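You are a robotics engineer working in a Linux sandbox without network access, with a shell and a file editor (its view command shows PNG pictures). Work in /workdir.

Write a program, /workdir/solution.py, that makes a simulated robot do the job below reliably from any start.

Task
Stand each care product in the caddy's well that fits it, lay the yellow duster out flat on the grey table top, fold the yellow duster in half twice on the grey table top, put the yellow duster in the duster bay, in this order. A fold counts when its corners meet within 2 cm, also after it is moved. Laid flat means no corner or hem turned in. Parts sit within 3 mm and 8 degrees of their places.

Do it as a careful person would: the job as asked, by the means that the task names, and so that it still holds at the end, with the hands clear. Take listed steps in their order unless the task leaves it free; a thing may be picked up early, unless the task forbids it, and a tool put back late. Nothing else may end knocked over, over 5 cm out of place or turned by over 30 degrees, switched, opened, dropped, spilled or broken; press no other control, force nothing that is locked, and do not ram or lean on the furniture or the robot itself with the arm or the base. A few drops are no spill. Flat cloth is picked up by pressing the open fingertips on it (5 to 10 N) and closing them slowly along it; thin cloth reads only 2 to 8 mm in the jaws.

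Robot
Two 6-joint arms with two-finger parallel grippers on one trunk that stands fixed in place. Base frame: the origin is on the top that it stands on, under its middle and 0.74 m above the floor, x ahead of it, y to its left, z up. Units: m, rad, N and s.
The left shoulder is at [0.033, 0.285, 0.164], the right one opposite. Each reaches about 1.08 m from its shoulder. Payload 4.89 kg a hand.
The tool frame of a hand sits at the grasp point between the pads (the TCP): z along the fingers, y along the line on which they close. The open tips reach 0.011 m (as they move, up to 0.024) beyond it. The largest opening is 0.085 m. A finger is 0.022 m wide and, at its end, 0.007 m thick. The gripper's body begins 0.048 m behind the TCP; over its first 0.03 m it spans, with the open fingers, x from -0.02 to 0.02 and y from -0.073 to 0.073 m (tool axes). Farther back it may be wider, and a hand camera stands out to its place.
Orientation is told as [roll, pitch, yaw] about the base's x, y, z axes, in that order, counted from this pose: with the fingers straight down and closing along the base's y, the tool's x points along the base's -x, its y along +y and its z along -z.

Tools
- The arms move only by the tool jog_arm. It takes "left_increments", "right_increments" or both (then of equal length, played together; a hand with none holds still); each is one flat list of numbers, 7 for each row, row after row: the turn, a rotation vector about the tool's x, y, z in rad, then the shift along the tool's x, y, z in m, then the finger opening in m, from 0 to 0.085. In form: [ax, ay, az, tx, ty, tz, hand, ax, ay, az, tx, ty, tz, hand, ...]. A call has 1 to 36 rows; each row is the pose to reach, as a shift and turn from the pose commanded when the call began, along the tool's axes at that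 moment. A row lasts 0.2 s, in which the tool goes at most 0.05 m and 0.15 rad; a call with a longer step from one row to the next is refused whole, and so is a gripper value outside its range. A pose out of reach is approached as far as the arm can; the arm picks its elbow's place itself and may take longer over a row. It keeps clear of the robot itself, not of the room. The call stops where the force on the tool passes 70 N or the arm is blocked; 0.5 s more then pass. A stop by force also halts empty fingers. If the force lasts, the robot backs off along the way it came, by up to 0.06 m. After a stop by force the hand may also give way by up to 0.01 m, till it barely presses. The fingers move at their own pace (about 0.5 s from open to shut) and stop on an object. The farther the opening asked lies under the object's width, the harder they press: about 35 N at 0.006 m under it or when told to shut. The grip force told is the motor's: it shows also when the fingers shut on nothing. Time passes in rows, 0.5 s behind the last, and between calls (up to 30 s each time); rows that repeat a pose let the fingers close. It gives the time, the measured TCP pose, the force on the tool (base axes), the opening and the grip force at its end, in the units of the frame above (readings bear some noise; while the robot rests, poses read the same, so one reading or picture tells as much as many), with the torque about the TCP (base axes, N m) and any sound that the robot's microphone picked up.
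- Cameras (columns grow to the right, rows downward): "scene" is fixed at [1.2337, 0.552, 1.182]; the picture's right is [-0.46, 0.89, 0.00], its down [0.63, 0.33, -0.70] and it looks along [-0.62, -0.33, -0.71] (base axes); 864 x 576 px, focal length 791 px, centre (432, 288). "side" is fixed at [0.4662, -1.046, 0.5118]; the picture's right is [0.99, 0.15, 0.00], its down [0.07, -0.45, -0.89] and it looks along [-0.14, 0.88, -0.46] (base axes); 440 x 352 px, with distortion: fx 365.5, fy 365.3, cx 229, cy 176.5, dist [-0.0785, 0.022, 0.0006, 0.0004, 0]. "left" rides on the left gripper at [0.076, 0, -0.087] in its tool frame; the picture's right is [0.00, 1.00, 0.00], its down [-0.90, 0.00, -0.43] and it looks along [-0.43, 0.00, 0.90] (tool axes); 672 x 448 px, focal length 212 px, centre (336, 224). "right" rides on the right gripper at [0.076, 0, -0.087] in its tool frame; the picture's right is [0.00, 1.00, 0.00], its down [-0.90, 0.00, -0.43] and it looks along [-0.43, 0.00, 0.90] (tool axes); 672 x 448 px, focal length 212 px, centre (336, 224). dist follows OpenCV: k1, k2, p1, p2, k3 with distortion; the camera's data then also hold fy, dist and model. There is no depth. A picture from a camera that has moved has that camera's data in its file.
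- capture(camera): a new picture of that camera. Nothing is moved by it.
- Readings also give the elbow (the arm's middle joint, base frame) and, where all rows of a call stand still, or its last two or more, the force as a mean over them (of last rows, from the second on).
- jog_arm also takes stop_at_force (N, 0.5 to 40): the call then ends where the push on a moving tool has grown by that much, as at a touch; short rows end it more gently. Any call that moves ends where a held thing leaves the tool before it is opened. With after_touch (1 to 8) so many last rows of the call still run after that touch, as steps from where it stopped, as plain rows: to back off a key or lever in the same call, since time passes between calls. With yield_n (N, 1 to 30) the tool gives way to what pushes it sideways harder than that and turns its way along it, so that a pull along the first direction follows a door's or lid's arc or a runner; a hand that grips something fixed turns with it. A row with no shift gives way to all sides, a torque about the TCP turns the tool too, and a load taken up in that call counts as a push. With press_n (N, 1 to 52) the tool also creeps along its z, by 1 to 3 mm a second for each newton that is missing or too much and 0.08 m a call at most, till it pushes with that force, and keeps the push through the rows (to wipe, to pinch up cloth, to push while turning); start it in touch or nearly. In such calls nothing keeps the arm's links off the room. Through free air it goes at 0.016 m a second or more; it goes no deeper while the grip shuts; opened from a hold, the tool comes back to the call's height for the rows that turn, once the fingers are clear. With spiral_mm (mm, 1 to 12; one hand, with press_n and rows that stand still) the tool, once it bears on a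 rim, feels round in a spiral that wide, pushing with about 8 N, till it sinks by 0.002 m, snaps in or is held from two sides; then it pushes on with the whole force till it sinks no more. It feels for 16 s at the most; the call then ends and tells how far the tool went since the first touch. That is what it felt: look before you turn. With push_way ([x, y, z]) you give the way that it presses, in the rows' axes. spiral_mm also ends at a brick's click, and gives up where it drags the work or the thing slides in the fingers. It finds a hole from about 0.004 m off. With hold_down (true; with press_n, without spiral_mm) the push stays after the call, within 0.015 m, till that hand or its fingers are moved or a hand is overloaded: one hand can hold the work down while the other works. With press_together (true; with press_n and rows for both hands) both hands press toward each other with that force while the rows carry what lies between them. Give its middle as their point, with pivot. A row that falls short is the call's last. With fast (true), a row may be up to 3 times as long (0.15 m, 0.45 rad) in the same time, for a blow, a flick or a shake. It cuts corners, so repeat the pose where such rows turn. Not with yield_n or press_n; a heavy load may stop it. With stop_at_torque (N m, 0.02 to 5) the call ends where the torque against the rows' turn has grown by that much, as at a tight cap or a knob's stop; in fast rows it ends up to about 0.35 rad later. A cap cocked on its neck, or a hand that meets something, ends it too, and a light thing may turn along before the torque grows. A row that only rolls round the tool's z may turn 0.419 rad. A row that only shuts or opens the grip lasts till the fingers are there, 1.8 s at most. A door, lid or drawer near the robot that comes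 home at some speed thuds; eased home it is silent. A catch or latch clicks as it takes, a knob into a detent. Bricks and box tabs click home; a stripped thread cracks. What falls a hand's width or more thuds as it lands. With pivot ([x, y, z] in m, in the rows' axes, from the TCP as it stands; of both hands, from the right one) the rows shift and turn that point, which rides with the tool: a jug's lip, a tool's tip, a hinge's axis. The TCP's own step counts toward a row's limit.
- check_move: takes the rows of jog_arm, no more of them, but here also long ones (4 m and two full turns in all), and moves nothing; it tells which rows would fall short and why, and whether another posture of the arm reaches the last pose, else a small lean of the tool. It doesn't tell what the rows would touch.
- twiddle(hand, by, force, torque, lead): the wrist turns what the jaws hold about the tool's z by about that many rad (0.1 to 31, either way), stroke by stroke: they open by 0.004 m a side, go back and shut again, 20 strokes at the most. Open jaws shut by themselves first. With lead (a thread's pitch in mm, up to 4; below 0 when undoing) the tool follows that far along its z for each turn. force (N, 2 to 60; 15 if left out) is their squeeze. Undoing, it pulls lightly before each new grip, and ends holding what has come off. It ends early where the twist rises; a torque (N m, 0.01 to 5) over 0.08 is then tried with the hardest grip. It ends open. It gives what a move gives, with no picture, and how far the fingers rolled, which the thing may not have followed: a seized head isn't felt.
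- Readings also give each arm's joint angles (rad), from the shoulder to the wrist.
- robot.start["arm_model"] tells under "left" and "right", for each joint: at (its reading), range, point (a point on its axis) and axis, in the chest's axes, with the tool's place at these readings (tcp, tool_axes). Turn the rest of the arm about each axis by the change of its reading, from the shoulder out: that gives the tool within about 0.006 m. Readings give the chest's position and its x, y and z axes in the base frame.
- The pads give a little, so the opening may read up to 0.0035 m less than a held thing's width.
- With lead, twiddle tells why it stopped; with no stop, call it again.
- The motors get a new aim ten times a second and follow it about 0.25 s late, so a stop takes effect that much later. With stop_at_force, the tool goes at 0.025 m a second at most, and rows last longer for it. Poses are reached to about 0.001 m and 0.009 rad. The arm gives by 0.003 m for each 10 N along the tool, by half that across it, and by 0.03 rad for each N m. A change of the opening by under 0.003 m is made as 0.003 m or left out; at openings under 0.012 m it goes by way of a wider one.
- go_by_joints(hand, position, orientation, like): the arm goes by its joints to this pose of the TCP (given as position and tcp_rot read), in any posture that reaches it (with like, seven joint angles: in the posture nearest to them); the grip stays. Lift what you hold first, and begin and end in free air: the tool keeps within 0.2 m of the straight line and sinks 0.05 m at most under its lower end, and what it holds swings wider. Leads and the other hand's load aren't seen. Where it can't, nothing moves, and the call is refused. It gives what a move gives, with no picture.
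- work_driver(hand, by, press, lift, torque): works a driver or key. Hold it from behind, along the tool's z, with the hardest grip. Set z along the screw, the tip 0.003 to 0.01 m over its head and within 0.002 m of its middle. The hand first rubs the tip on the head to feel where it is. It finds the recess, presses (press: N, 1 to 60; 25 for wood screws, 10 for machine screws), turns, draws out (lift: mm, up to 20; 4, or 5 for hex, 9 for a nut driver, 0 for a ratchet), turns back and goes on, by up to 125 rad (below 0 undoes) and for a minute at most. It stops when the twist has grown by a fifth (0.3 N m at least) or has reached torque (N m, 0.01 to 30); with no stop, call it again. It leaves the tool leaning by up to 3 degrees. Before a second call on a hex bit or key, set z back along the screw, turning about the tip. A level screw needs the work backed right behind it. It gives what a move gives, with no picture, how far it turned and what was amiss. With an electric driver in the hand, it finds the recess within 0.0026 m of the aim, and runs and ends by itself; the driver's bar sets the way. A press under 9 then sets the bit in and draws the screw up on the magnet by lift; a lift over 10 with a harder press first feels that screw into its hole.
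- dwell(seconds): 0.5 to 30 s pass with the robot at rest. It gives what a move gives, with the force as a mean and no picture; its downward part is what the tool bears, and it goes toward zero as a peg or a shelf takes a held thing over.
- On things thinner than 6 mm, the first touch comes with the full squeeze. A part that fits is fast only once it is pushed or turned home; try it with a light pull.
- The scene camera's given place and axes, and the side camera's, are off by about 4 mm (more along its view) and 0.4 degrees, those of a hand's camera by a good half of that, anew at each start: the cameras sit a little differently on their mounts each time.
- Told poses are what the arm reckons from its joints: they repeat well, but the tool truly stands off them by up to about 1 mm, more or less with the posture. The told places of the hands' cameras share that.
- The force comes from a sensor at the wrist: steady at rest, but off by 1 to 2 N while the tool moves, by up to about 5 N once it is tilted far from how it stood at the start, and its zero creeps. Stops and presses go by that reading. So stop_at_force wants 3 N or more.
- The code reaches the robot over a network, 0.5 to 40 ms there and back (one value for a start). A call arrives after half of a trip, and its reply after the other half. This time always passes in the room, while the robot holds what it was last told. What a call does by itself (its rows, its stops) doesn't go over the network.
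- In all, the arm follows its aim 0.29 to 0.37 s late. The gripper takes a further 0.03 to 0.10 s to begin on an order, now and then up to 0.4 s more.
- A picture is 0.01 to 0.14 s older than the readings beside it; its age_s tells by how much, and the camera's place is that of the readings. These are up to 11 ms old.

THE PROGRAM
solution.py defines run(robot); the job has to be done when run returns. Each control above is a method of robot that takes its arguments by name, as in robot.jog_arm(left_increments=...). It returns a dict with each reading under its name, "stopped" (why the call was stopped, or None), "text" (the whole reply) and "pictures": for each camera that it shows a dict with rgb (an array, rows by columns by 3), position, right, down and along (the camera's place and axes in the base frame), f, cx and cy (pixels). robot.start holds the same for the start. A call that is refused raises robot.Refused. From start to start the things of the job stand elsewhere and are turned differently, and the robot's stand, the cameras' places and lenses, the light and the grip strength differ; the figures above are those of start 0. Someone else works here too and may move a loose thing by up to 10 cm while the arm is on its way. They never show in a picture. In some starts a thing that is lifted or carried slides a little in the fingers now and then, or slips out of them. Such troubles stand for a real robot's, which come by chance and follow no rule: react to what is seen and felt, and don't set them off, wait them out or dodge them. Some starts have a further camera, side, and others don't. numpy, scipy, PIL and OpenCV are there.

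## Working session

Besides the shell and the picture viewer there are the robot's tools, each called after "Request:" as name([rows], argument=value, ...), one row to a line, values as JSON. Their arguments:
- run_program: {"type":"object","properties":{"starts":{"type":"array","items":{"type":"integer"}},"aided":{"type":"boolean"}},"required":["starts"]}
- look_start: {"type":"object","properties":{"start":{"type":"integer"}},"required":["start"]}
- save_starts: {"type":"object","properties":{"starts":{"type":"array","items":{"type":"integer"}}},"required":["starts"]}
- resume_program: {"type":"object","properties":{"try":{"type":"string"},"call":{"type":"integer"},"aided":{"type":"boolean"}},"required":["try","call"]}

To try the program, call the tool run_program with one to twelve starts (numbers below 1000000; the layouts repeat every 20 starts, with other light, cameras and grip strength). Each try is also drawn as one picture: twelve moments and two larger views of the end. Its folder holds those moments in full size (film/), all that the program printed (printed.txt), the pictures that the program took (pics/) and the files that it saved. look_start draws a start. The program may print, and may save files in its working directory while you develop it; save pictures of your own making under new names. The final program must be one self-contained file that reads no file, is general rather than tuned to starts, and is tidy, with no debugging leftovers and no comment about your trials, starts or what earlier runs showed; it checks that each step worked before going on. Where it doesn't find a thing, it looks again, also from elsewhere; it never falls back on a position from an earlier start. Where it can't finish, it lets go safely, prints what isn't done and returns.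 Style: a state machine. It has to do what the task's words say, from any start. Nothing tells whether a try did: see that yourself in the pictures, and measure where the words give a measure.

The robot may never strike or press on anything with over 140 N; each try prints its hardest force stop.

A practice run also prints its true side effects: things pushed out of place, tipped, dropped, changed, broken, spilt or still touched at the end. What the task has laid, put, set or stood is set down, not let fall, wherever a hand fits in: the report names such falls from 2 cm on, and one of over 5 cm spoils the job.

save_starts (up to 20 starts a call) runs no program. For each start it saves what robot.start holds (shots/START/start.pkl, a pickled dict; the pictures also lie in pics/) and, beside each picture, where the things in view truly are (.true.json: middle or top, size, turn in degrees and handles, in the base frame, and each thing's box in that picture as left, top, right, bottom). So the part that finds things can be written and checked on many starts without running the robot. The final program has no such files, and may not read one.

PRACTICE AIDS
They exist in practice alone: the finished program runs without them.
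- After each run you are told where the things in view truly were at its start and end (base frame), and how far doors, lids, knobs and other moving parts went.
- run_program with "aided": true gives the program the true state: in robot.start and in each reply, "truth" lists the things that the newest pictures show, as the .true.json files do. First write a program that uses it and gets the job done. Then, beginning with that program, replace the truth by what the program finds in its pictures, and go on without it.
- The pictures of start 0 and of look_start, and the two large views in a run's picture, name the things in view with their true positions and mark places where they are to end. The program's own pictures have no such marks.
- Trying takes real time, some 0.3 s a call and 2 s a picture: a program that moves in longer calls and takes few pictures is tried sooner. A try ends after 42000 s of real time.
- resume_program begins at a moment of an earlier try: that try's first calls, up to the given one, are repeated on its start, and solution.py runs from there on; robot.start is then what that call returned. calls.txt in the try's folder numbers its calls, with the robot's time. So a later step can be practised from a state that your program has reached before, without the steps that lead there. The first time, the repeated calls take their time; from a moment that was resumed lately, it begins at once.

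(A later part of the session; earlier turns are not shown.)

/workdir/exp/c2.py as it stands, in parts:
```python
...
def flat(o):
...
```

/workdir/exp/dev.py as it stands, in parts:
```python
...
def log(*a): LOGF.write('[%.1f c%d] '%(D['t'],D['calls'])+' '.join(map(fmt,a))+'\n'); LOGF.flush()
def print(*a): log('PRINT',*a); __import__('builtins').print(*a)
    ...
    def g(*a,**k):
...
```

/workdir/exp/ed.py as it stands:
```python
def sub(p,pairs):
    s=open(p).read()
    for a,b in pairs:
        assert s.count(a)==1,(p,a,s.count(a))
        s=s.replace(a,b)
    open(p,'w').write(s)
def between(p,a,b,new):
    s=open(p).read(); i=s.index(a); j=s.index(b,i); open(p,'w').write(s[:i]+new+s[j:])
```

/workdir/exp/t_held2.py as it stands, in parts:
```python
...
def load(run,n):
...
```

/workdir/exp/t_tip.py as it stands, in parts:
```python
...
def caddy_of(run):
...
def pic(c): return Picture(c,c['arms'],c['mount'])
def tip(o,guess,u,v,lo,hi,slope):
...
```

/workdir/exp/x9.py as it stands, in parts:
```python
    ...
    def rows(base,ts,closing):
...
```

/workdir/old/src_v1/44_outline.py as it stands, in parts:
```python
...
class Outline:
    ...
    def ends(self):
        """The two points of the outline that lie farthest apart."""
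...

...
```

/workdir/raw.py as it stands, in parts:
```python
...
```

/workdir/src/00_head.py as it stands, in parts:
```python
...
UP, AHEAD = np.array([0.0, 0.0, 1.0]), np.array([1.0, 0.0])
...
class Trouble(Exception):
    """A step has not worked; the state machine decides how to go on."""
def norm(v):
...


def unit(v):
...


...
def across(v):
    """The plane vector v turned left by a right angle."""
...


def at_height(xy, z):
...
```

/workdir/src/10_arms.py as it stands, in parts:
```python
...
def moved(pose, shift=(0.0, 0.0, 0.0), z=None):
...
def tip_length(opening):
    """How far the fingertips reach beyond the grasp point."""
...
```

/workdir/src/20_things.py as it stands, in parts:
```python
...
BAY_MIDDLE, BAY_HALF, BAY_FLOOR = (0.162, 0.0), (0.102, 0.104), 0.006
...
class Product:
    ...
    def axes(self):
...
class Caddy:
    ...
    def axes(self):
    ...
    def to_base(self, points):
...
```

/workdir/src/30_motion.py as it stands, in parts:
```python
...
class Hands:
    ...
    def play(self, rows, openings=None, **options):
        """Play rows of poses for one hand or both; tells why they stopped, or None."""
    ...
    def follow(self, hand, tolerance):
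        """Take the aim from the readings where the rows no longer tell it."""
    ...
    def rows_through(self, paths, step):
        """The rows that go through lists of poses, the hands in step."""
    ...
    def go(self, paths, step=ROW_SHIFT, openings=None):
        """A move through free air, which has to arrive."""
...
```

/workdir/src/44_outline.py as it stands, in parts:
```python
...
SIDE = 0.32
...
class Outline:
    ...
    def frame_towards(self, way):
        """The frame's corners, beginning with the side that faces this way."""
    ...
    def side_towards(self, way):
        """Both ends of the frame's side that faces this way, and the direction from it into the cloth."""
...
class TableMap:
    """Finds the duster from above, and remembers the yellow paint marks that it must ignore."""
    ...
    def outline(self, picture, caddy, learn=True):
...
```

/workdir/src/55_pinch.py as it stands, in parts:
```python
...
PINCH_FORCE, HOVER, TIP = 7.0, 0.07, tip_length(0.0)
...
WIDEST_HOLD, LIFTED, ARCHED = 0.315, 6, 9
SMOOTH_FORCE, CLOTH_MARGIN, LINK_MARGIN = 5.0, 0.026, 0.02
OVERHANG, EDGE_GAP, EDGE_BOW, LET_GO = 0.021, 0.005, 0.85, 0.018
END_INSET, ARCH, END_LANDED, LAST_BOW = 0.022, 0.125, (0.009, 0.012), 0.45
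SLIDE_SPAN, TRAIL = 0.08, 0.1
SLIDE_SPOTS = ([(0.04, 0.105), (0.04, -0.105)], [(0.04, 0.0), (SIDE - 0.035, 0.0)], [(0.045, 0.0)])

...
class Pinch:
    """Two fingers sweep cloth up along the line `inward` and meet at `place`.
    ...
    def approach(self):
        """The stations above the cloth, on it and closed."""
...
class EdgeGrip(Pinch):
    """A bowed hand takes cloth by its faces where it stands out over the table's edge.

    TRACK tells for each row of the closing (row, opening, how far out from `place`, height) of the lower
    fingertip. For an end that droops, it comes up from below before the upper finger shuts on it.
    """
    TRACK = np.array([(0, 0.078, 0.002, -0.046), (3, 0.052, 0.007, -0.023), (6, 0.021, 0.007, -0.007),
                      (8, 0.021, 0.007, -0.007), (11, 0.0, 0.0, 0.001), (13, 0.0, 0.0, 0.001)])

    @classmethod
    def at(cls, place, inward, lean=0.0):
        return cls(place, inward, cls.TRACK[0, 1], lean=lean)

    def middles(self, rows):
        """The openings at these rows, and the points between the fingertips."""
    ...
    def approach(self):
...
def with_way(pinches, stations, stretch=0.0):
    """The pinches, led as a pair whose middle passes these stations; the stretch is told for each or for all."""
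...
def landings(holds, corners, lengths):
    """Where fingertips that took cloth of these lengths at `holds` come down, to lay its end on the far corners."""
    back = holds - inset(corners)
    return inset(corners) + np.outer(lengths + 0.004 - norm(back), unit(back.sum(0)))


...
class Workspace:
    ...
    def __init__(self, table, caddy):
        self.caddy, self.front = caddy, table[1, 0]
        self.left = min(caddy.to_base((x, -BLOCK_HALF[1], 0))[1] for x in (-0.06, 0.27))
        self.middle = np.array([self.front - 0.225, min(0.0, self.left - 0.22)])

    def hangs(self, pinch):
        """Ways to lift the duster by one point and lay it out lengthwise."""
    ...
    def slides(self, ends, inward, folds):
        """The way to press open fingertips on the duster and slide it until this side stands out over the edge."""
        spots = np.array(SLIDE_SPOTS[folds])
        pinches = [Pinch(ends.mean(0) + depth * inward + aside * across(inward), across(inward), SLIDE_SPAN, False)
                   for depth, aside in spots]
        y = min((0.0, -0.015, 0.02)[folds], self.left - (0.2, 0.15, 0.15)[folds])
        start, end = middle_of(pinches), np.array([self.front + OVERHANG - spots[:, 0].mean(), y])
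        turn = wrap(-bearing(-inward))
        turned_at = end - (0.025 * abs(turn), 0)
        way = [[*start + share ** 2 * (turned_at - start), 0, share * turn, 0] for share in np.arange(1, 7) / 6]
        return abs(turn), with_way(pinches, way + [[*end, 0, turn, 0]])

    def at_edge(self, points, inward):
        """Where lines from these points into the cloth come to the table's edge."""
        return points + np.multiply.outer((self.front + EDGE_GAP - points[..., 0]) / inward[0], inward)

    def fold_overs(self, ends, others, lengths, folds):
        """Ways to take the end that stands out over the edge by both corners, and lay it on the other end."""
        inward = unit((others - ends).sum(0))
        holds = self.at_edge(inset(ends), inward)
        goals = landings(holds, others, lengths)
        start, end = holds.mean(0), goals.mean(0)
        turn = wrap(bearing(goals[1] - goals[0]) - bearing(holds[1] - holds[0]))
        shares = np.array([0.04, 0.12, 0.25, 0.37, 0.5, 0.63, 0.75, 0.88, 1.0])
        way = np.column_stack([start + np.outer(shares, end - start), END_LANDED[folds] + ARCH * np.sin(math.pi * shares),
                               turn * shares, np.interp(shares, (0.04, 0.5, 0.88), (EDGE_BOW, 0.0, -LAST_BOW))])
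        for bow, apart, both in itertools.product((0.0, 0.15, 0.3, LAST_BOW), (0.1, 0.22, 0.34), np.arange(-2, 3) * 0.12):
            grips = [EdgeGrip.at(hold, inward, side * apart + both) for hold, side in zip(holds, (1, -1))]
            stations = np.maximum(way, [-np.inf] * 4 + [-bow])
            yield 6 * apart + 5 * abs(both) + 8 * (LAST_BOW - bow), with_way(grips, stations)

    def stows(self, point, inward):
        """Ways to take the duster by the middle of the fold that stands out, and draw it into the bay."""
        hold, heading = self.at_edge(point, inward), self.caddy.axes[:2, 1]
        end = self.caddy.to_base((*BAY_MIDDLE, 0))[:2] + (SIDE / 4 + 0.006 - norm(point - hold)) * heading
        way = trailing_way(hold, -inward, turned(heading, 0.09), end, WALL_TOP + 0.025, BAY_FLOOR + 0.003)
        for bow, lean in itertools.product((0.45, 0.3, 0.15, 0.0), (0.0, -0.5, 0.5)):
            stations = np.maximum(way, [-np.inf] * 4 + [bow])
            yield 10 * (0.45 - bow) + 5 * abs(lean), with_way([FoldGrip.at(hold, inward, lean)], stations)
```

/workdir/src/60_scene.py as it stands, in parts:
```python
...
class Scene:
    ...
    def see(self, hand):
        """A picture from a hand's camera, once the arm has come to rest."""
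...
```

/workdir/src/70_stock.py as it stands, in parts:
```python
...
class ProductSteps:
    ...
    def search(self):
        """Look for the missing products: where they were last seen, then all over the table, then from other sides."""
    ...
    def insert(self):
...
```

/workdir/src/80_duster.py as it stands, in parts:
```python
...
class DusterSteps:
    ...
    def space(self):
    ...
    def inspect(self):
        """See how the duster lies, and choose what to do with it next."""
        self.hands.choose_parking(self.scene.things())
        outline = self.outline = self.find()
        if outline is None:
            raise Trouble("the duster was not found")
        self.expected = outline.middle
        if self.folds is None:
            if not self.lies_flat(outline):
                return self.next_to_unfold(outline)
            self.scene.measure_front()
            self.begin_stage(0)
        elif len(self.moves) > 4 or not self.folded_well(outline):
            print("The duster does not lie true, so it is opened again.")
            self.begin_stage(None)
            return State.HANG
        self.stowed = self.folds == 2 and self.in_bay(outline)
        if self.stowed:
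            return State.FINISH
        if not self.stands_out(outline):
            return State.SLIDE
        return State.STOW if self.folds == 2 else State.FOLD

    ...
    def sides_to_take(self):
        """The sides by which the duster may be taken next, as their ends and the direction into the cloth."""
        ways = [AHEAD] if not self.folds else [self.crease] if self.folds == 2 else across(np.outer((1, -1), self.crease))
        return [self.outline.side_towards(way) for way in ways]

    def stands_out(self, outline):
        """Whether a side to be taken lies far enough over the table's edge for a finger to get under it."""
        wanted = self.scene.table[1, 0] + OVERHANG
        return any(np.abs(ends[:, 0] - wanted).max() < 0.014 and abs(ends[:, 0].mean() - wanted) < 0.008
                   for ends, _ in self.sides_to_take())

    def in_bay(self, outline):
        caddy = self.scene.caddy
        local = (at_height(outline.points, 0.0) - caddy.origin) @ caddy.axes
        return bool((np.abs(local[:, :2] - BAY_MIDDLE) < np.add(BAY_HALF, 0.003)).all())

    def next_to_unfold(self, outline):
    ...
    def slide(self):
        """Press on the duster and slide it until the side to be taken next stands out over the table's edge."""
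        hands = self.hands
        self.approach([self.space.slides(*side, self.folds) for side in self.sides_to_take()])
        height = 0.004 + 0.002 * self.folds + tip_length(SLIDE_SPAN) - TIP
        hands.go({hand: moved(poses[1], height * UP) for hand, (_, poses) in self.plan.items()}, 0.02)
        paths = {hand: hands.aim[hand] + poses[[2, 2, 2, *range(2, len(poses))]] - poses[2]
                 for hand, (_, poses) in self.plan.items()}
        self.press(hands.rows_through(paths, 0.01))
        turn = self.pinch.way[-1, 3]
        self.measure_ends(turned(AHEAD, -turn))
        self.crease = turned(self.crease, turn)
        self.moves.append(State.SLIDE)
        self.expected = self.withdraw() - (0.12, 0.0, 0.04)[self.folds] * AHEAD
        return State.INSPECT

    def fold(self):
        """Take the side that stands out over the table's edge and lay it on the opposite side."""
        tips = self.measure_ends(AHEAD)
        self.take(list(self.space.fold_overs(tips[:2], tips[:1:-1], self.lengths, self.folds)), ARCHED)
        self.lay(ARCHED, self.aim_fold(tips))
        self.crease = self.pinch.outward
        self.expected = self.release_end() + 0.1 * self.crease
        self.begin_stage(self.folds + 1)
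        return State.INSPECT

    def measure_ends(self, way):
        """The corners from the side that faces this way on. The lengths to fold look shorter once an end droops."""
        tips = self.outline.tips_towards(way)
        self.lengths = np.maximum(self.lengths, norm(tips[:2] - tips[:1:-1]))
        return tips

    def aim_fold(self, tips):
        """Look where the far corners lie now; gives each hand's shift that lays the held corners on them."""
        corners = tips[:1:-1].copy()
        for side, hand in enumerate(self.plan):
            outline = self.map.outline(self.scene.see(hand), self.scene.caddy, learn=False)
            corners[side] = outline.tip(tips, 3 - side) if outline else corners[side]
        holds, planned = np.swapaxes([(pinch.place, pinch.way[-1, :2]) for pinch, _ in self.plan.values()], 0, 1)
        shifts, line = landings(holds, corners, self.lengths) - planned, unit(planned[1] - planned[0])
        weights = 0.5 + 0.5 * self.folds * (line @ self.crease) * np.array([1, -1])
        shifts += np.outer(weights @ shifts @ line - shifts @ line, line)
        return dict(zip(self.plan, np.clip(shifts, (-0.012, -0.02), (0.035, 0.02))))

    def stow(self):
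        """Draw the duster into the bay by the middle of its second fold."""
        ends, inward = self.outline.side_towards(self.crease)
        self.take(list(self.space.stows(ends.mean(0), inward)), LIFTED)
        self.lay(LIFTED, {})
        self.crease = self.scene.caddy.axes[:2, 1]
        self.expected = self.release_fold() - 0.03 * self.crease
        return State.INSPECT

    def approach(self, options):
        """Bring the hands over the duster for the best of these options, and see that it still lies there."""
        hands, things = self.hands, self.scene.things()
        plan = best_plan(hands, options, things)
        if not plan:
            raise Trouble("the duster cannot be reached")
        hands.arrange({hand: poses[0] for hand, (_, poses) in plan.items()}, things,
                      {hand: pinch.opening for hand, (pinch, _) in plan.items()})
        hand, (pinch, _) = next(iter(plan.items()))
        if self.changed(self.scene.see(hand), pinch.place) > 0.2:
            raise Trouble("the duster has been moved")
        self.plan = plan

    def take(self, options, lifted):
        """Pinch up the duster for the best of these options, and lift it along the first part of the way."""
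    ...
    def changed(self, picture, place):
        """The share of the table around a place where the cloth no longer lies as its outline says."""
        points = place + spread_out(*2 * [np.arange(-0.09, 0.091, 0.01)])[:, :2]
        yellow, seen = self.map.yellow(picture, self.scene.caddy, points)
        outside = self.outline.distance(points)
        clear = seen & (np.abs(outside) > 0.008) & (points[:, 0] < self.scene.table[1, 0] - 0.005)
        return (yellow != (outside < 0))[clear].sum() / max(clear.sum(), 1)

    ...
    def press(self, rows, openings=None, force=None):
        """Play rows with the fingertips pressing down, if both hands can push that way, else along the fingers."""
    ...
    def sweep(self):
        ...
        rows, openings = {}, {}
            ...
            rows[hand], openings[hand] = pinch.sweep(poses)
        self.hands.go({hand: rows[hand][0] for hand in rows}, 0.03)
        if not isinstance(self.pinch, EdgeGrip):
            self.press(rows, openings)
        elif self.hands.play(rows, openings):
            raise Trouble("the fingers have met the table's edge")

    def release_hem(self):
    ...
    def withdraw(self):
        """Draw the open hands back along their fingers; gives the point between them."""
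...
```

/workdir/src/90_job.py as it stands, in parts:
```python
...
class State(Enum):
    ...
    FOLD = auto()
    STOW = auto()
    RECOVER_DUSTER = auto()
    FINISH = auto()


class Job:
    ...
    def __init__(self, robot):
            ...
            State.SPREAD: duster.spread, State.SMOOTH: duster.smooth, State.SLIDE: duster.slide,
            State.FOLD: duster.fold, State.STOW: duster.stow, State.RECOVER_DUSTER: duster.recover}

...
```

```bash
cd /workdir; python3 - <<'E'
import pickle,glob
c=pickle.load(open(glob.glob('runs/083_start23/cap_063*')[0],'rb'))
for k,v in c['truth'].items():
    if 'table' in k or 'bench' in k or 'caddy' in k or 'bay' in k: print(k,v)
E
grep -h "jog 14 \|jog 18 " runs/08[0-3]_*/log.txt | grep "0\.8[4-9]" | grep -v "w 0.07\|w 0.05" | cut -c1-200 | head -50; ls runs/083_start23/film | head -20; python3 -c "
import cv2
a=cv2.imread('start0/pics/000_scene.png'); cv2.imwrite('v/g.png',a)"
```

```text
grey table top {'name': 'grey table top', 'top': [0.25, 0.0, 0.0], 'size': [1.18, 0.68], 'yaw': 90.0}
duster bay {'name': 'duster bay', 'top': [0.442, 0.33, 0.006], 'size': [0.208, 0.204], 'yaw': 90.0}
oak caddy {'name': 'oak caddy', 'centre': [0.385, 0.33, 0.017], 'size': [0.22, 0.33, 0.034], 'yaw': 90.0, 'tilt': 0, 'foot_top_z': [0.0, 0.034]}
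[342.6 c14]   jog 14   l [0.6245, 0.146, 0.0227, 1.654, 0.072, 0.852] w 0.0015 F [1.0, -2.4, -2.9] r [0.6227, -0.1442, 0.0225, 1.496, -0.073, 0.855] w 0.0015 F [-0.8, 0.5, -0.4]
[388.9 c35]   jog 14   l [0.6228, 0.0463, 0.0229, -1.389, -0.147, -0.859] w 0.003 F [1.0, -2.7, -2.8] r [0.6236, -0.0842, 0.0225, 1.414, -0.15, 0.866] w 0.0022 F [-0.5, 0.5, -0.7]
[426.5 c56]   jog 18   l [0.6209, 0.0284, 0.027, -1.309, -0.229, -0.887] w 0.0019 F [-0.6, -2.6, 4.2]
[296.6 c161]   jog 14  stopped in row 4 (right hand): the held thing left the tool; the commanded pose is now the measured one l [0.3025, 0.0532, 0.1145, 0.089, -0.002, -0.005] w 0.0027 F [0.2, -0.7, 
[427.8 c224]   jog 14  stopped in row 8 (left hand): the force on the tool passed its limit at 76 N (the readings are from after the stop); the commanded pose is now the measured one l [0.6031, 0.145,
[445.7 c233]   jog 14   l [0.6225, 0.1424, 0.0215, 1.647, 0.065, 0.843] w 0.0015 F [0.7, -1.7, -0.6] r [0.6234, -0.1452, 0.023, 1.508, -0.066, 0.845] w 0.0015 F [0.8, 0.5, -2.0]
[488.6 c255]   jog 14   l [0.6242, 0.0486, 0.0263, -1.407, -0.144, -0.855] w 0.0024 F [0.5, -1.9, -0.1] r [0.6238, -0.0793, 0.0241, 1.405, -0.148, 0.857] w 0.0024 F [1.2, 1.5, -2.0]
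[528.4 c277]   jog 18   l [0.6248, 0.0266, 0.0255, -1.311, -0.223, -0.871] w 0.0033 F [1.5, -1.8, -0.8]
[424.0 c229]   jog 14   l [0.6229, 0.1424, 0.0235, -1.489, -0.066, -0.845] w 0.0021 F [-0.4, 0.5, 0.9] r [0.6234, -0.1437, 0.023, 1.491, -0.068, 0.846] w 0.0021 F [-2.3, -0.9, -2.4]
[471.8 c251]   jog 14   l [0.6227, 0.0492, 0.0255, -1.396, -0.15, -0.85] w 0.0027 F [-0.6, -0.2, 1.2] r [0.622, -0.078, 0.0242, 1.414, -0.148, 0.855] w 0.0027 F [-3.4, -0.4, -2.0]
[508.1 c272]   jog 18   l [0.6241, 0.0258, 0.0248, -1.316, -0.233, -0.873] w 0.0039 F [0.0, 0.0, 0.3]
[382.0 c208]   jog 14   l [0.6251, 0.1452, 0.0219, 1.678, 0.065, 0.859] w 0.0016 F [0.0, -1.9, 1.9] r [0.6246, -0.1418, 0.0216, -1.615, 0.063, -0.852] w 0.0016 F [1.0, 1.2, -0.2]
[429.5 c230]   jog 14   l [0.6235, 0.0474, 0.0228, -1.384, -0.147, -0.862] w 0.0024 F [-0.1, -1.2, 2.5] r [0.6242, -0.0811, 0.0244, 1.421, -0.141, 0.86] w 0.0024 F [1.2, 2.1, 0.1]
[475.9 c251]   jog 18   l [0.6251, 0.0295, 0.0222, -1.298, -0.225, -0.883] w 0.0035 F [0.4, -0.1, 3.5]
[391.9 c212]   jog 14   l [0.6265, 0.1463, 0.023, 1.669, 0.065, 0.843] w 0.002 F [-0.9, 0.3, -1.2] r [0.627, -0.1432, 0.0227, -1.618, 0.069, -0.85] w 0.0017 F [-1.4, 2.6, -1.4]
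[439.7 c234]   jog 14   l [0.6263, 0.0543, 0.0239, -1.395, -0.15, -0.859] w 0.0024 F [-0.7, -0.1, -1.4] r [0.6264, -0.0738, 0.0235, 1.412, -0.147, 0.869] w 0.0024 F [-2.2, 1.9, -1.2]
[482.0 c256]   jog 18   l [0.6267, 0.0294, 0.023, -1.299, -0.232, -0.873] w 0.0044 F [-0.4, -0.2, -1.8]
[432.8 c228]   jog 14   l [0.6244, 0.1419, 0.023, 1.634, 0.075, 0.852] w 0.0015 F [-3.1, -0.5, -2.4] r [0.6242, -0.143, 0.023, 1.478, -0.07, 0.848] w 0.0015 F [-0.9, 1.3, 0.7]
[480.3 c249]   jog 14   l [0.6287, 0.0525, 0.0257, -1.401, -0.148, -0.86] w 0.0025 F [-3.0, -0.9, -1.7] r [0.6245, -0.0769, 0.0243, 1.41, -0.145, 0.852] w 0.0025 F [-0.1, 1.4, 0.8]
[517.3 c270]   jog 18  stopped in row 17 (left hand): the held thing left the tool; the commanded pose is now the measured one l [0.63, 0.0287, 0.0251, -1.304, -0.234, -0.876] w 0.0008 F [-2.6, -0.7, 
[544.6 c278]   jog 18   l [0.6256, 0.0276, 0.0225, -1.292, -0.234, -0.881] w 0.0029 F [-2.5, -0.7, 0.7]
[385.2 c216]   jog 14   l [0.6248, 0.1441, 0.0227, -1.48, -0.063, -0.843] w 0.0015 F [0.6, 0.3, -0.2] r [0.6253, -0.1465, 0.0238, 1.503, -0.065, 0.85] w 0.002 F [-1.1, -0.7, 0.7]
[430.6 c238]   jog 14   l [0.6242, 0.0428, 0.0256, -1.377, -0.145, -0.85] w 0.0024 F [0.4, 0.3, -1.2] r [0.6248, -0.0867, 0.024, 1.431, -0.143, 0.85] w 0.0024 F [-1.0, -0.8, 1.4]
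[478.2 c264]   jog 18   l [0.6255, 0.0287, 0.0246, -1.308, -0.225, -0.872] w 0.0033 F [0.9, 0.2, -1.0]
00_0s.png
01_29s.png
02_60s.png
03_84s.png
04_108s.png
05_136s.png
06_189s.png
07_242s.png
08_306s.png
09_385s.png
10_478s.png
11_546s.png
```

View /workdir/v/g.png

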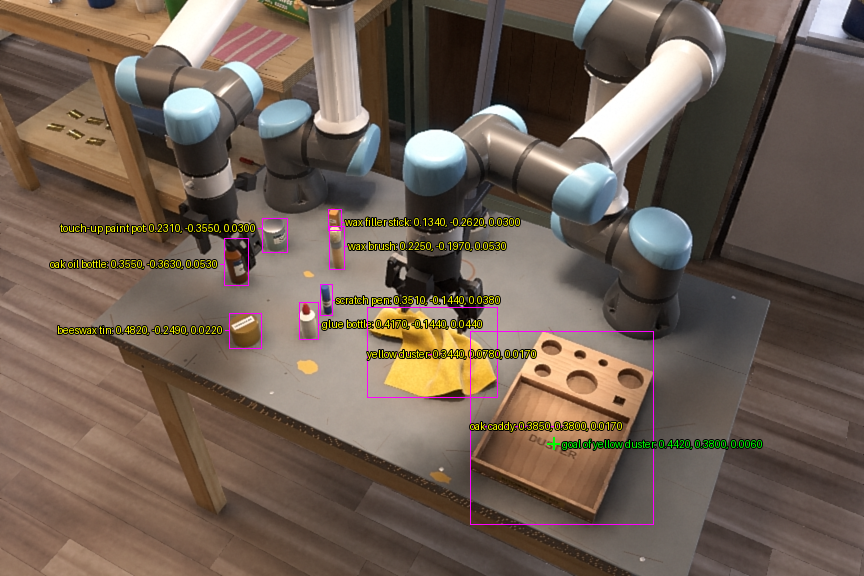

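```bash
cd /workdir; cat > exp/t_stow.py <<'E'
exec(open('exp/t_tip.py').read().split("def tip(")[0])
for run in sorted(glob.glob('runs/08[0-9]_*')+glob.glob('runs/09[0-9]_*')):
    fs=sorted(glob.glob(run+'/cap_*.pkl'))
    for i,f in enumerate(fs):
        if 'stow_laid' in f and i+1<len(fs) and 'inspect' in fs[i+1]:
            c=pickle.load(open(fs[i+1],'rb')); c['rgb']=cv2.imdecode(c['png'],1)[:,:,::-1].copy()
            cad=caddy_of(run); o=TableMap().outline(pic(c),cad); b=cad.to_base((*BAY_MIDDLE,0))
            fr=o.frame_towards(np.array([0,1.]))-b[:2]; tc=np.array(c['truth']['yellow duster']['own_corners'])-b
            print(fs[i+1][5:-12],'frame',(fr*1000).round().astype(int).tolist(),'corners',(tc*1000).round().astype(int).tolist(),'gap',round(norm(tc[:,None]-tc).max()*1000),c['truth']['yellow duster']['top_z'])
E
PYTHONPATH=$PYTHONPATH:/workdir python3 exp/t_stow.py; grep -h "RESULT stow\|FOLDED? 2" runs/083_*/log.txt | cut -c1-220
```

```text
080_start19/cap_027 frame [[81, 82], [-81, 89], [-96, -77], [71, -84]] corners [[-90, -66, 7], [-86, -66, 20], [-88, -77, 10], [-95, -67, 9]] gap 15 0.028
081_start19/cap_033 frame [[83, 73], [-84, 92], [-108, -74], [61, -93]] corners [[-91, -66, 7], [-98, -51, 25], [-98, -74, 16], [-100, -59, 7]] gap 25 0.036
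082_start19/cap_023 frame [[82, 73], [-77, 97], [-108, -63], [56, -89]] corners [[56, -75, 15], [55, -84, 7], [53, -86, 12], [47, -88, 16]] gap 16 0.027
083_start23/cap_085 frame [[76, 102], [-81, 78], [-84, -79], [88, -68]] corners [[78, -71, 9], [78, -65, 12], [90, -63, 7], [88, -65, 8]] gap 15 0.03
083_start24/cap_086 frame [[82, 90], [-84, 79], [-78, -86], [88, -79]] corners [[81, -80, 8], [86, -76, 7], [89, -70, 7], [78, -74, 13]] gap 13 0.025
083_start27/cap_083 frame [[87, 88], [-80, 84], [-77, -84], [88, -78]] corners [[78, -79, 11], [80, -75, 12], [87, -75, 17], [83, -75, 7]] gap 12 0.032
083_start33/cap_082 frame [[91, 77], [-77, 89], [-92, -74], [78, -90]] corners [[-87, -74, 11], [-83, -74, 9], [-93, -70, 11], [-88, -71, 17]] gap 11 0.03
083_start36/cap_092 frame [[76, 75], [-88, 73], [-75, -106], [87, -108]] corners [[-74, -101, 19], [-71, -73, 13], [-58, -101, 24], [-67, -101, 22]] gap 33 0.032
083_start38/cap_085 frame [[76, 92], [-82, 83], [-89, -78], [82, -80]] corners [[83, -70, 7], [83, -72, 10], [71, -79, 10], [76, -61, 12]] gap 19 0.024
[503.6 c265] FOLDED? 2 True gap 11 sides [166.0, 167.0, 171.0, 159.0] dent 4 top 0.028 [[290, -85, 3], [293, -91, 4], [294, -95, 1], [292, -91, 2]]
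[517.3 c273] FOLDED? 2 True gap 11 sides [166.0, 168.0, 161.0, 166.0] dent 4 top 0.025 [[453, -47, 4], [457, -53, 4], [457, -57, 1], [455, -53, 2]]
[528.4 c278] RESULT stow 2 pinched w [3.3] [[3, 2, 0], [10, 4, 2], [3, 0, 0], [3, 0, 0]]
[537.3 c281] RESULT stow 2 laid w [3.3] [[519, 260, 9], [519, 266, 12], [530, 268, 7], [529, 266, 8]]
[543.3 c285] FOLDED? 2 True gap 15 sides [157.0, 173.0, 170.0, 159.0] dent 12 top 0.03 [[519, 260, 9], [519, 266, 12], [531, 268, 7], [529, 266, 8]]
[485.7 c261] FOLDED? 2 True gap 16 sides [172.0, 169.0, 161.0, 168.0] dent 6 top 0.02 [[287, -89, 7], [291, -92, 6], [301, -96, 8], [292, -88, 13]]
[498.1 c268] FOLDED? 2 True gap 16 sides [171.0, 169.0, 163.0, 168.0] dent 5 top 0.019 [[450, -48, 7], [453, -51, 7], [464, -56, 8], [455, -47, 13]]
[508.1 c273] RESULT stow 2 pinched w [3.9] [[0, 0, 0], [0, 0, -1], [0, 0, 0], [0, 0, 0]]
[516.8 c276] RESULT stow 2 laid w [3.6] [[523, 351, 9], [528, 355, 7], [531, 361, 7], [520, 356, 12]]
[521.6 c280] FOLDED? 2 True gap 13 sides [165.0, 166.0, 169.0, 167.0] dent 7 top 0.025 [[523, 351, 8], [528, 355, 7], [531, 361, 7], [520, 357, 13]]
[442.4 c240] FOLDED? 2 True gap 10 sides [165.0, 165.0, 171.0, 163.0] dent 5 top 0.025 [[295, -96, 7], [302, -98, 7], [300, -104, 10], [298, -104, 1]]
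[454.6 c247] FOLDED? 2 True gap 11 sides [165.0, 168.0, 165.0, 164.0] dent 4 top 0.026 [[456, -55, 7], [464, -57, 7], [462, -64, 10], [459, -63, 1]]
[475.9 c252] RESULT stow 2 pinched w [3.5] [[0, 0, 0], [-1, 0, 1], [4, -2, 0], [0, 0, 0]]
[484.6 c255] RESULT stow 2 laid w [3.5] [[520, 251, 11], [522, 255, 12], [529, 255, 16], [525, 255, 7]]
[489.4 c259] FOLDED? 2 True gap 12 sides [168.0, 166.0, 166.0, 167.0] dent 5 top 0.032 [[520, 251, 11], [522, 255, 12], [529, 255, 17], [525, 255, 7]]
[452.9 c244] FOLDED? 2 True gap 14 sides [159.0, 172.0, 168.0, 166.0] dent 4 top 0.031 [[291, 61, 5], [292, 57, 3], [293, 69, 5], [295, 65, 14]]
[466.1 c252] FOLDED? 2 True gap 14 sides [166.0, 163.0, 165.0, 167.0] dent 4 top 0.026 [[453, 90, 5], [453, 87, 3], [455, 99, 5], [458, 95, 14]]
[482.0 c257] RESULT stow 2 pinched w [4.4] [[7, 4, 0], [7, 4, 0], [7, 4, 0], [6, 4, -1]]
[490.7 c260] RESULT stow 2 laid w [4.4] [[355, 255, 11], [359, 255, 9], [349, 258, 11], [354, 258, 18]]
[495.9 c264] FOLDED? 2 True gap 11 sides [171.0, 167.0, 169.0, 164.0] dent 7 top 0.03 [[355, 255, 11], [359, 255, 9], [349, 259, 11], [354, 258, 17]]
[493.4 c259] FOLDED? 2 True gap 17 sides [164.0, 169.0, 163.0, 168.0] dent 8 top 0.023 [[295, 73, 1], [300, 65, 9], [295, 59, 11], [295, 66, 3]]
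[505.8 c266] FOLDED? 2 True gap 16 sides [168.0, 165.0, 168.0, 165.0] dent 8 top 0.023 [[455, 102, 1], [461, 95, 8], [456, 89, 10], [455, 96, 3]]
[523.9 c274] FOLDED? 2 True gap 16 sides [163.0, 164.0, 169.0, 163.0] dent 4 top 0.026 [[455, 102, 1], [464, 95, 7], [456, 89, 11], [455, 96, 3]]
[544.6 c279] RESULT stow 2 pinched w [2.9] [[-2, 0, 0], [5, 1, -1], [-2, -1, 0], [-2, -1, 0]]
[553.6 c282] RESULT stow 2 laid w [2.5] [[366, 327, 19], [370, 355, 14], [382, 327, 24], [373, 327, 22]]
[558.1 c286] FOLDED? 2 False gap 33 sides [180.0, 162.0, 184.0, 163.0] dent 8 top 0.032 [[366, 327, 19], [369, 355, 13], [382, 327, 24], [373, 327, 22]]
[560.7 c288] FOLDED? 2 False gap 33 sides [162.0, 184.0, 164.0, 177.0] dent 13 top 0.032 [[366, 327, 19], [369, 355, 13], [382, 327, 24], [373, 327, 22]]
[562.2 c290] FOLDED? 2 False gap 33 sides [177.0, 162.0, 185.0, 164.0] dent 13 top 0.032 [[366, 327, 19], [369, 355, 13], [382, 327, 24], [373, 327, 22]]
[443.6 c248] FOLDED? 2 True gap 11 sides [166.0, 164.0, 169.0, 161.0] dent 4 top 0.018 [[292, -107, 1], [295, -109, 4], [290, -100, 4], [297, -107, 9]]
[455.8 c255] FOLDED? 2 True gap 11 sides [163.0, 169.0, 165.0, 165.0] dent 4 top 0.018 [[458, -59, 1], [460, -61, 4], [455, -51, 4], [462, -58, 8]]
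[467.1 c260] FOLDED? 2 True gap 11 sides [163.0, 169.0, 164.0, 165.0] dent 4 top 0.018 [[458, -59, 1], [460, -61, 4], [455, -51, 4], [462, -58, 8]]
[478.2 c265] RESULT stow 2 pinched w [3.3] [[2, 0, 0], [3, 0, 0], [3, 1, 0], [15, 1, -1]]
[487.1 c268] RESULT stow 2 laid w [3.3] [[525, 359, 7], [525, 357, 10], [513, 350, 10], [518, 368, 13]]
[491.6 c272] FOLDED? 2 True gap 19 sides [160.0, 171.0, 171.0, 158.0] dent 10 top 0.024 [[525, 359, 7], [525, 357, 10], [513, 350, 10], [518, 368, 12]]
```

```bash
cd /workdir; cat > exp/t_ply.py <<'E'
import glob,re,sys,numpy as np
pats=sys.argv[1:] or ['08[0-9]']
for run in sorted(sum((glob.glob('runs/%s_*'%p) for p in pats),[])):
    last=None; c1=c2=None; out=[]; stage=0
    for l in open(run+'/log.txt'):
        m=re.search(r'FOLDED\? (\d) (\w+) gap (\d+) .*?(\[\[.*\]\])',l)
        if m:
            last=np.array(eval(m[4])); f=int(m[1])
            if f==0: c1=c2=None
            if f==1 and c1 is not None and stage!=1:
                stage=1; a=last[c1]; b=last[~c1]; a=a[np.argsort(a[:,1])]; b=b[np.argsort(b[:,1])]
                out.append('F1 g%s top-bottom %s'%(m[3],(a-b).tolist()))
            if f==2 and c1 is not None and c2 is not None and stage in (1,3):
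                order=[np.flatnonzero((c1==a)&(c2==b))[0] for a,b in ((0,0),(1,0),(1,1),(0,1))]
                d=(last[order]-last[order[0]])[1:]
                if stage==3: d=d[:,[1,0,2]]*(1,-1,1)
                side=np.sign(last[0,1]-(-15)) if stage==1 else side
                out.append('%s g%s%s side %+d %s'%('F2' if stage==1 else 'BAY',m[3],'' if m[2]=='True' else '!',side,d.tolist())); stage=2
        if 'RESULT fold 0 laid' in l: c1=last[:,0]>last[:,0].mean(); stage=0
        if 'RESULT fold 1 laid' in l: c2=last[:,0]>last[:,0].mean(); stage=1
        if 'RESULT stow 2 laid' in l: stage=3
    if out: print(run[5:],' | '.join(out))
E
python3 exp/t_ply.py
```

```text
080_start19 F1 g11 top-bottom [[-9, 5, 0], [-2, 8, 7]] | F2 g18 side +1 [[4, 9, 0], [-12, 2, 2], [2, 1, 12]] | BAY g15 side +1 [[-1, 5, 2], [-11, -2, 3], [0, -4, 13]]
081_start19 F1 g26 top-bottom [[-21, 15, 0], [5, 16, 3]] | F2 g29 side +1 [[13, 22, 0], [-13, 9, 1], [8, 15, 11]] | BAY g25 side +1 [[7, 9, 0], [-8, 7, 9], [15, 7, 18]]
082_start19 F1 g10 top-bottom [[3, 0, 2], [1, 3, 9]] | F2 g9 side -1 [[-2, 1, 5], [-4, 2, 7], [3, -2, 8]] | BAY g16 side -1 [[-2, 2, 5], [-4, 8, 9], [9, -1, 8]]
083_start23 F1 g7 top-bottom [[7, 0, 1], [5, 2, 1]] | F2 g11 side -1 [[-2, 4, 1], [-4, 10, 2], [-1, 4, 3]] | BAY g15 side -1 [[-2, 2, 1], [-8, 12, 2], [-2, 12, 5]]
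083_start24 F1 g12 top-bottom [[0, 2, 6], [4, 11, -2]] | F2 g16 side -1 [[-10, 4, -2], [-14, 7, -1], [-9, 8, 5]] | BAY g13 side -1 [[-6, 3, 0], [-10, 8, 1], [-4, 11, 6]]
083_start27 F1 g12 top-bottom [[6, 7, 4], [7, 2, 9]] | F2 g10 side -1 [[-3, 8, 6], [4, 6, 6], [2, 0, 9]] | BAY g12 side -1 [[-4, 5, 4], [0, 3, 5], [0, -4, 10]]
083_start33 F1 g13 top-bottom [[12, -2, -3], [6, 0, 1]] | F2 g14 side +1 [[-1, -12, -2], [-2, -8, 0], [2, -4, 9]] | BAY g11 side +1 [[-4, -10, -2], [-4, -6, 0], [-1, -5, 6]]
083_start36 F1 g8 top-bottom [[7, 0, 4], [5, 1, -1]] | F2 g17 side +1 [[0, -7, 2], [0, -14, 10], [5, -8, 8]] | BAY g33! side +1 [[0, -7, 3], [0, -16, 5], [28, -3, -6]]
083_start38 F1 g8 top-bottom [[8, -1, 0], [-1, -1, 6]] | F2 g11 side -1 [[3, -2, 3], [-2, 7, 3], [5, 0, 8]] | BAY g19 side -1 [[-2, 0, 3], [-9, 12, 3], [9, 7, 5]]
```

```bash
cd /workdir; ls runs/083_start38 | tail -12 | tr '\n' ' '; python3 raw.py 4 440 083_38:82,83,84,85@150,60,520,380 083_36:89,90,91,92@150,60,520,380
```

```text
cap_081_inspect.pkl cap_082_stow.pkl cap_083_stow_pinched.pkl cap_084_stow_laid.pkl cap_085_inspect.pkl cap_086_end.pkl film film.png log.txt pics printed.txt solution.py 
```

View /workdir/v/g.png

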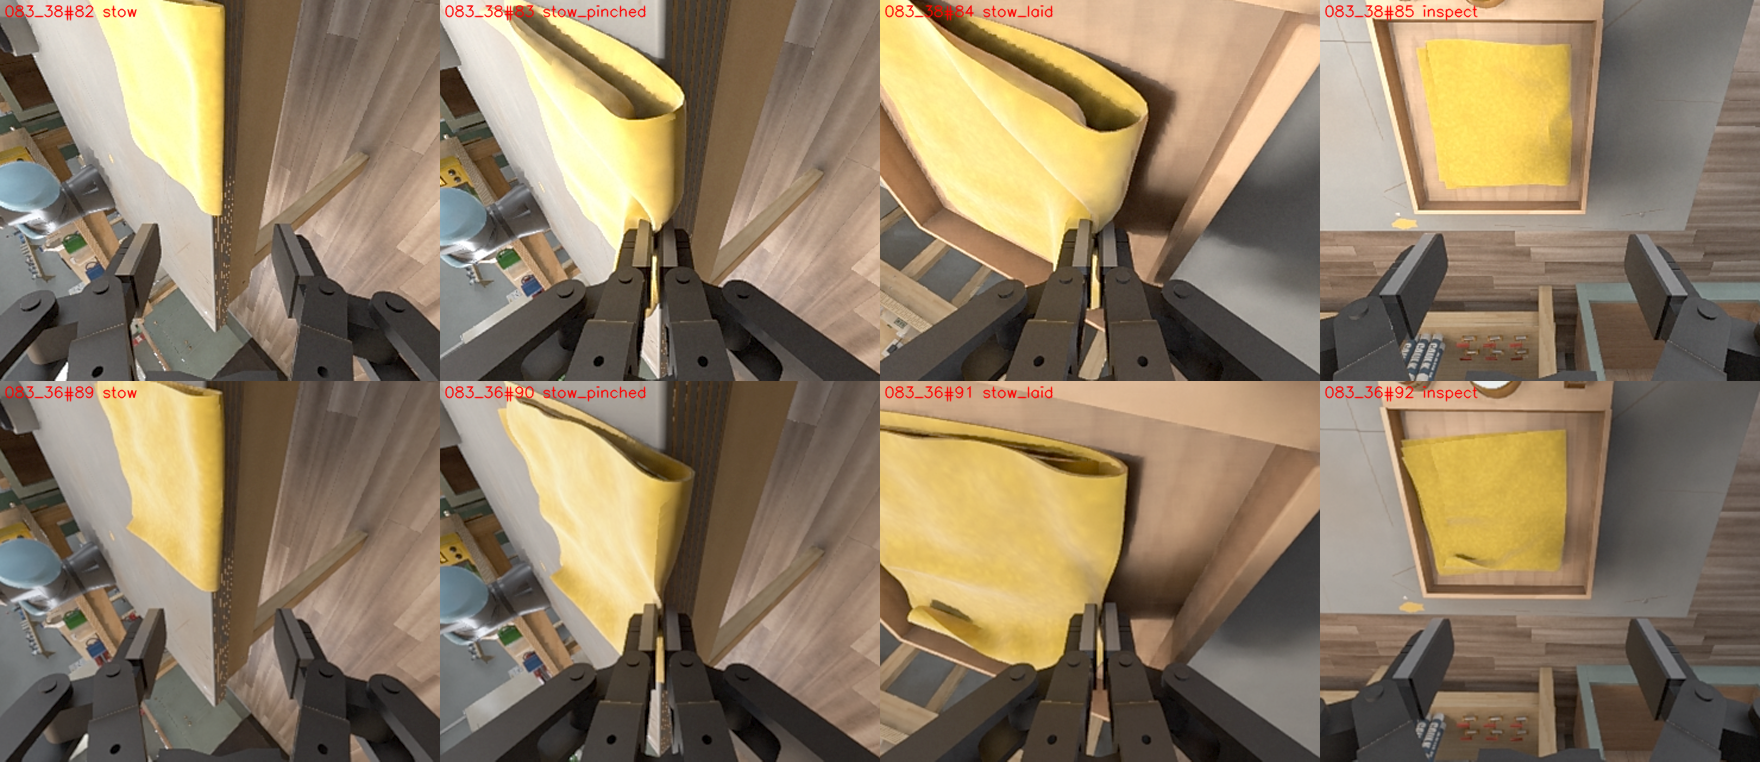

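```bash
cd /workdir; rm -rf old/src_083; cp -r src old/src_083; python3 - <<'E'
import sys; sys.path.insert(0,'exp')
from ed import *
sub('src/55_pinch.py',[
("OVERHANG, EDGE_GAP, EDGE_BOW, LET_GO = 0.021, 0.005, 0.85, 0.018\n","EDGE_GAP, EDGE_BOW, LET_GO = 0.005, 0.85, 0.018\n"),
("END_INSET, ARCH, END_LANDED, LAST_BOW = 0.022, 0.125, (0.009, 0.012), 0.45\n","END_INSET, ARCH, LAST_BOW = 0.022, 0.125, 0.45\n"),
("SLIDE_SPOTS = (","\n# By the number of folds that the duster has.\nOVERHANG, END_LANDED, END_CREEP = (0.021, 0.021, 0.031), (0.009, 0.012), (-0.001, 0.004)\nSLIDE_SPOTS = ("),
("[(0, 0.078, 0.002, -0.046), (3, 0.052, 0.007, -0.023)","[(0, 0.078, 0.007, -0.046), (3, 0.052, 0.009, -0.023)"),
("np.outer(lengths + 0.004 - norm(back)","np.outer(lengths - norm(back)"),
("self.front + OVERHANG - spots","self.front + OVERHANG[folds] - spots"),
("goals = landings(holds, others, lengths)","goals = landings(holds, others, lengths + END_CREEP[folds])"),
('''    def at_edge(self''','''    def nudge(self, middle):
        """The way to press open fingertips on a duster that lies partly on the bay's wall, and slide it in."""
        shift = self.bay - middle
        pinch = Pinch(middle + 0.02 * unit(shift), across(unit(shift)), SLIDE_SPAN, False)
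        return 0.0, with_way([pinch], [[*pinch.place + shift + 0.005 * unit(shift), 0, 0, 0]])

    def at_edge(self'''),
("        self.middle = np.array([self.front - 0.225, min(0.0, self.left - 0.22)])\n","        self.middle = np.array([self.front - 0.225, min(0.0, self.left - 0.22)])\n        self.bay = caddy.to_base((*BAY_MIDDLE, 0))[:2]\n"),
("end = self.caddy.to_base((*BAY_MIDDLE, 0))[:2] + (SIDE / 4 + 0.006 -","end = self.bay + (SIDE / 4 + 0.008 -"),
])
sub('src/80_duster.py',[
('''        self.stowed = self.folds == 2 and self.in_bay(outline)
        if self.stowed:
            return State.FINISH
        if not self.stands_out(outline):
''','''        self.stowed = self.folds == 2 and self.in_bay(outline.points)
        if self.stowed:
            return State.FINISH
        if self.folds == 2 and self.in_bay(outline.middle):
            return State.NUDGE
        if not self.stands_out():
'''),
('''        ways = [AHEAD] if not self.folds else [self.crease] if self.folds == 2 else across(np.outer((1, -1), self.crease))
        return [self.outline.side_towards(way) for way in ways]

    def stands_out(self, outline):
''','''        ways = [self.crease] if self.folds == 2 else across(np.outer((1, -1), self.crease))
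        sides = [self.tips_towards(way)[:2] for way in ([AHEAD] if self.lengths.any() or not self.folds else ways)]
        return [(ends, across(unit(ends[1] - ends[0]))) for ends in sides]

    def tips_towards(self, way):
        """The corners from the side that faces this way on; an end that droops is told as if it lay flat."""
        tips = self.outline.tips_towards(way)
        along = tips[:2] - tips[:1:-1]
        tips[:2] += unit(along) * np.maximum(self.lengths - norm(along), 0)[:, None]
        return tips

    def measure_ends(self, way):
        """The corners from the side that faces this way on; keeps the cloth's lengths behind that side."""
        tips = self.tips_towards(way)
        self.lengths = norm(tips[:2] - tips[:1:-1])
        return tips

    def stands_out(self):
'''),
("self.scene.table[1, 0] + OVERHANG\n","self.scene.table[1, 0] + OVERHANG[self.folds]\n"),
('''    def in_bay(self, outline):
        caddy = self.scene.caddy
        local = (at_height(outline.points, 0.0) - caddy.origin) @ caddy.axes
        return bool((np.abs(local[:, :2] - BAY_MIDDLE) < np.add(BAY_HALF, 0.003)).all())
''','''    def in_bay(self, points):
        local = (points - self.space.bay) @ self.scene.caddy.axes[:2, :2]
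        return bool((np.abs(local) < np.add(BAY_HALF, 0.001)).all())
'''),
('''        hands = self.hands
        self.approach([self.space.slides(*side, self.folds) for side in self.sides_to_take()])
        height = 0.004 + 0.002 * self.folds + tip_length(SLIDE_SPAN) - TIP
        hands.go({hand: moved(poses[1], height * UP) for hand, (_, poses) in self.plan.items()}, 0.02)
        paths = {hand: hands.aim[hand] + poses[[2, 2, 2, *range(2, len(poses))]] - poses[2]
                 for hand, (_, poses) in self.plan.items()}
        self.press(hands.rows_through(paths, 0.01))
        turn''','''        self.push([self.space.slides(*side, self.folds) for side in self.sides_to_take()], 0.0)
        turn'''),
('''    def fold(self):''','''    def nudge(self):
        """Slide the duster off the bay's wall to the middle of the bay."""
        self.moves.append(State.NUDGE)
        self.push([self.space.nudge(self.outline.middle)], BAY_FLOOR)
        self.withdraw()
        self.expected = self.space.bay
        return State.INSPECT

    def push(self, options, floor):
        """Press open fingertips on the duster for the best of these options, and take it along their way."""
        hands, height = self.hands, floor + 0.004 + 0.002 * self.folds + tip_length(SLIDE_SPAN) - TIP
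        self.approach(options)
        hands.go({hand: moved(poses[1], height * UP) for hand, (_, poses) in self.plan.items()}, 0.02)
        paths = {hand: hands.aim[hand] + poses[[2, 2, 2, *range(2, len(poses))]] - poses[2]
                 for hand, (_, poses) in self.plan.items()}
        self.press(hands.rows_through(paths, 0.01))

    def fold(self):'''),
('''    def measure_ends(self, way):
        """The corners from the side that faces this way on. The lengths to fold look shorter once an end droops."""
        tips = self.outline.tips_towards(way)
        self.lengths = np.maximum(self.lengths, norm(tips[:2] - tips[:1:-1]))
        return tips

''',''),
('''        shifts, line = landings(holds, corners, self.lengths) - planned, unit(planned[1] - planned[0])
''','''        shifts = landings(holds, corners, self.lengths + END_CREEP[self.folds]) - planned
        line = unit(planned[1] - planned[0])
'''),
('''        ends, inward = self.outline.side_towards(self.crease)
        self.take(list(self.space.stows(ends.mean(0), inward)), LIFTED)
''','''        (ends, inward), = self.sides_to_take()
        self.take(list(self.space.stows(ends.mean(0), inward)), LIFTED)
        self.lengths = np.zeros(2)
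'''),
('''        if self.changed(self.scene.see(hand), pinch.place) > 0.2:
''','''        if self.changed(self.scene.see(hand), pinch.place) > (0.4 if State.RECOVER_DUSTER in self.moves[-2:] else 0.2):
'''),
("(np.abs(outside) > 0.008) &","(np.abs(outside) > 0.008 + 0.006 * (self.folds or 0)) &"),
('''        self.hands.go({hand: rows[hand][0] for hand in rows}, 0.03)
''','''        self.hands.go({hand: rows[hand][0] for hand in rows}, 0.03)
        for hand in rows:
            self.hands.follow(hand, 0.003)
'''),
('''        if not isinstance(self.pinch, EdgeGrip):
            self.press(rows, openings)
        elif self.hands.play(rows, openings):
            raise Trouble("the fingers have met the table's edge")
''','''        if not isinstance(self.pinch, EdgeGrip):
            self.press(rows, openings)
        elif stopped := self.hands.play(rows, openings):
            raise Trouble(stopped)
'''),
])
sub('src/90_job.py',[("    STOW = auto()\n","    STOW = auto()\n    NUDGE = auto()\n"),
("State.FOLD: duster.fold, State.STOW: duster.stow, State.RECOVER_DUSTER: duster.recover}","State.FOLD: duster.fold, State.STOW: duster.stow, State.NUDGE: duster.nudge,\n            State.RECOVER_DUSTER: duster.recover}")])
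E
cat exp/mock2.py | head -70; cat exp/t_ways.py
```

```text
exec(open('/workdir/exp/mock.py').read().split("for c in cs:")[0])
rb.pic=cs[-1]; TRUTH.update(cs[-1]['truth']); DusterSteps.changed=lambda *a:0; Scene.measure_front=lambda s:0; du.moves=[State.SMOOTH]; sc.table[1,0]=.6
if 'true_gap' in globals(): true_gap=lambda f:0
for m,size in (((.38,0),(.326,.326)),((.457,0),(.326,.326)),((.38,0),(.165,.326)),((.457,-.01),(.326,.165)),((.38,0),(.17,.165)),((.532,.02),(.17,.165)),(sc.caddy.to_base((*BAY_MIDDLE,0))[:2],(.165,.165))):
    DusterSteps.find=lambda s:rect(m,size); st=JOB.step(State.INSPECT); print(st,st is not State.FINISH and JOB.step(st),du.folds,du.crease,du.expected)
import glob,pickle,json,numpy as np,time,math,sys
exec(compile(''.join(open(f).read() for f in sorted(glob.glob('/workdir/src/[0-9]*.py'))),'src','exec'),globals())
class R: pass
def rect(m,size): return Outline((np.abs(MAP-m)<np.array(size)/2).all(-1),np.zeros(MAP_SHAPE,bool))
class Got(Exception): pass
def approach(s,options):
    t=time.process_time(); p=best_plan(s.hands,options,s.scene.things()); raise Got(p,time.process_time()-t)
DusterSteps.approach=approach
def show(f):
    try: f()
    except Got as g:
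        p,t=g.args
        if not p: return 'NONE(%.0fs)'%t,None
        q=[x for x,_ in p.values()]; w=np.mean([x.way[-1] for x in q],0)
        return '%s[%s|%.2f,%.2f t%.1f b%.1f]%s'%(''.join(h[0] for h in p),','.join('%.2g'%x.lean for x in q),w[0],w[1],w[3],w[4],'(%.0fs)'%t if t>2 else ''),p
for k in map(int,sys.argv[1:]) if sys.argv[1:] else range(20):
    r=R(); r.start=pickle.load(open(f'/workdir/shots/{k}/start.pkl','rb')); H=Hands(r)
    T={t['name']:t for f in glob.glob(f'/workdir/shots/{k}/**/*.true.json',recursive=True) for t in json.load(open(f))['things']}
    top=np.array(T['grey table top']['top'][:2]) if 'grey table top' in T else np.array(T['oak caddy']['centre'][:2])-(.135,.33)
    sc=Scene(H); sc.table=np.array([top-TABLE_SIZE/2,top+TABLE_SIZE/2]); sc.caddy=Caddy(at_height(top+(0.03,0.33),0.),0.); sc.seated=list(KINDS); H.choose_parking(sc.things())
    d=DusterSteps(H,sc); m=d.space.middle; out=[]; x,y=np.eye(2)
    for h in (x,-x) if len(sys.argv)==2 else ():
        d.outline=rect(m,(.326,.326)); d.heading=h; d.moves=[]; out.append('S'+show(d.spread)[0])
        d.moves=[State.SPREAD]; out.append('M'+show(d.smooth)[0])
    F=sc.table[1,0]; d.folds=0; d.outline=rect(m,(.326,.326)); t,p=show(d.slide); out.append('SL'+t); Y=lambda p:np.mean([q.way[-1,1] for q,_ in p.values()])
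    if p: y0=Y(p); d.outline=rect((F+.02-.163,y0),(.326,.326)); t,p=show(d.fold); out.append('F1'+t)
    if p: d.folds=1; d.crease=x; d.outline=rect((F+.02-.326+.082,y0),(.165,.326)); t,p=show(d.slide); out.append('SL'+t)
    if p: y0=Y(p); d.outline=rect((F+.02-.163,y0),(.326,.165)); t,p=show(d.fold); out.append('F2'+t)
    if p: d.folds=2; d.outline=rect((F+.02-.326+.085,y0),(.17,.165)); t,p=show(d.slide); out.append('SL'+t)
    if p: d.outline=rect((F+.021-.085,Y(p)),(.17,.165)); t,p=show(d.stow); out.append('ST'+t)
    print(k,m.round(2),' '.join(out),flush=True)
```

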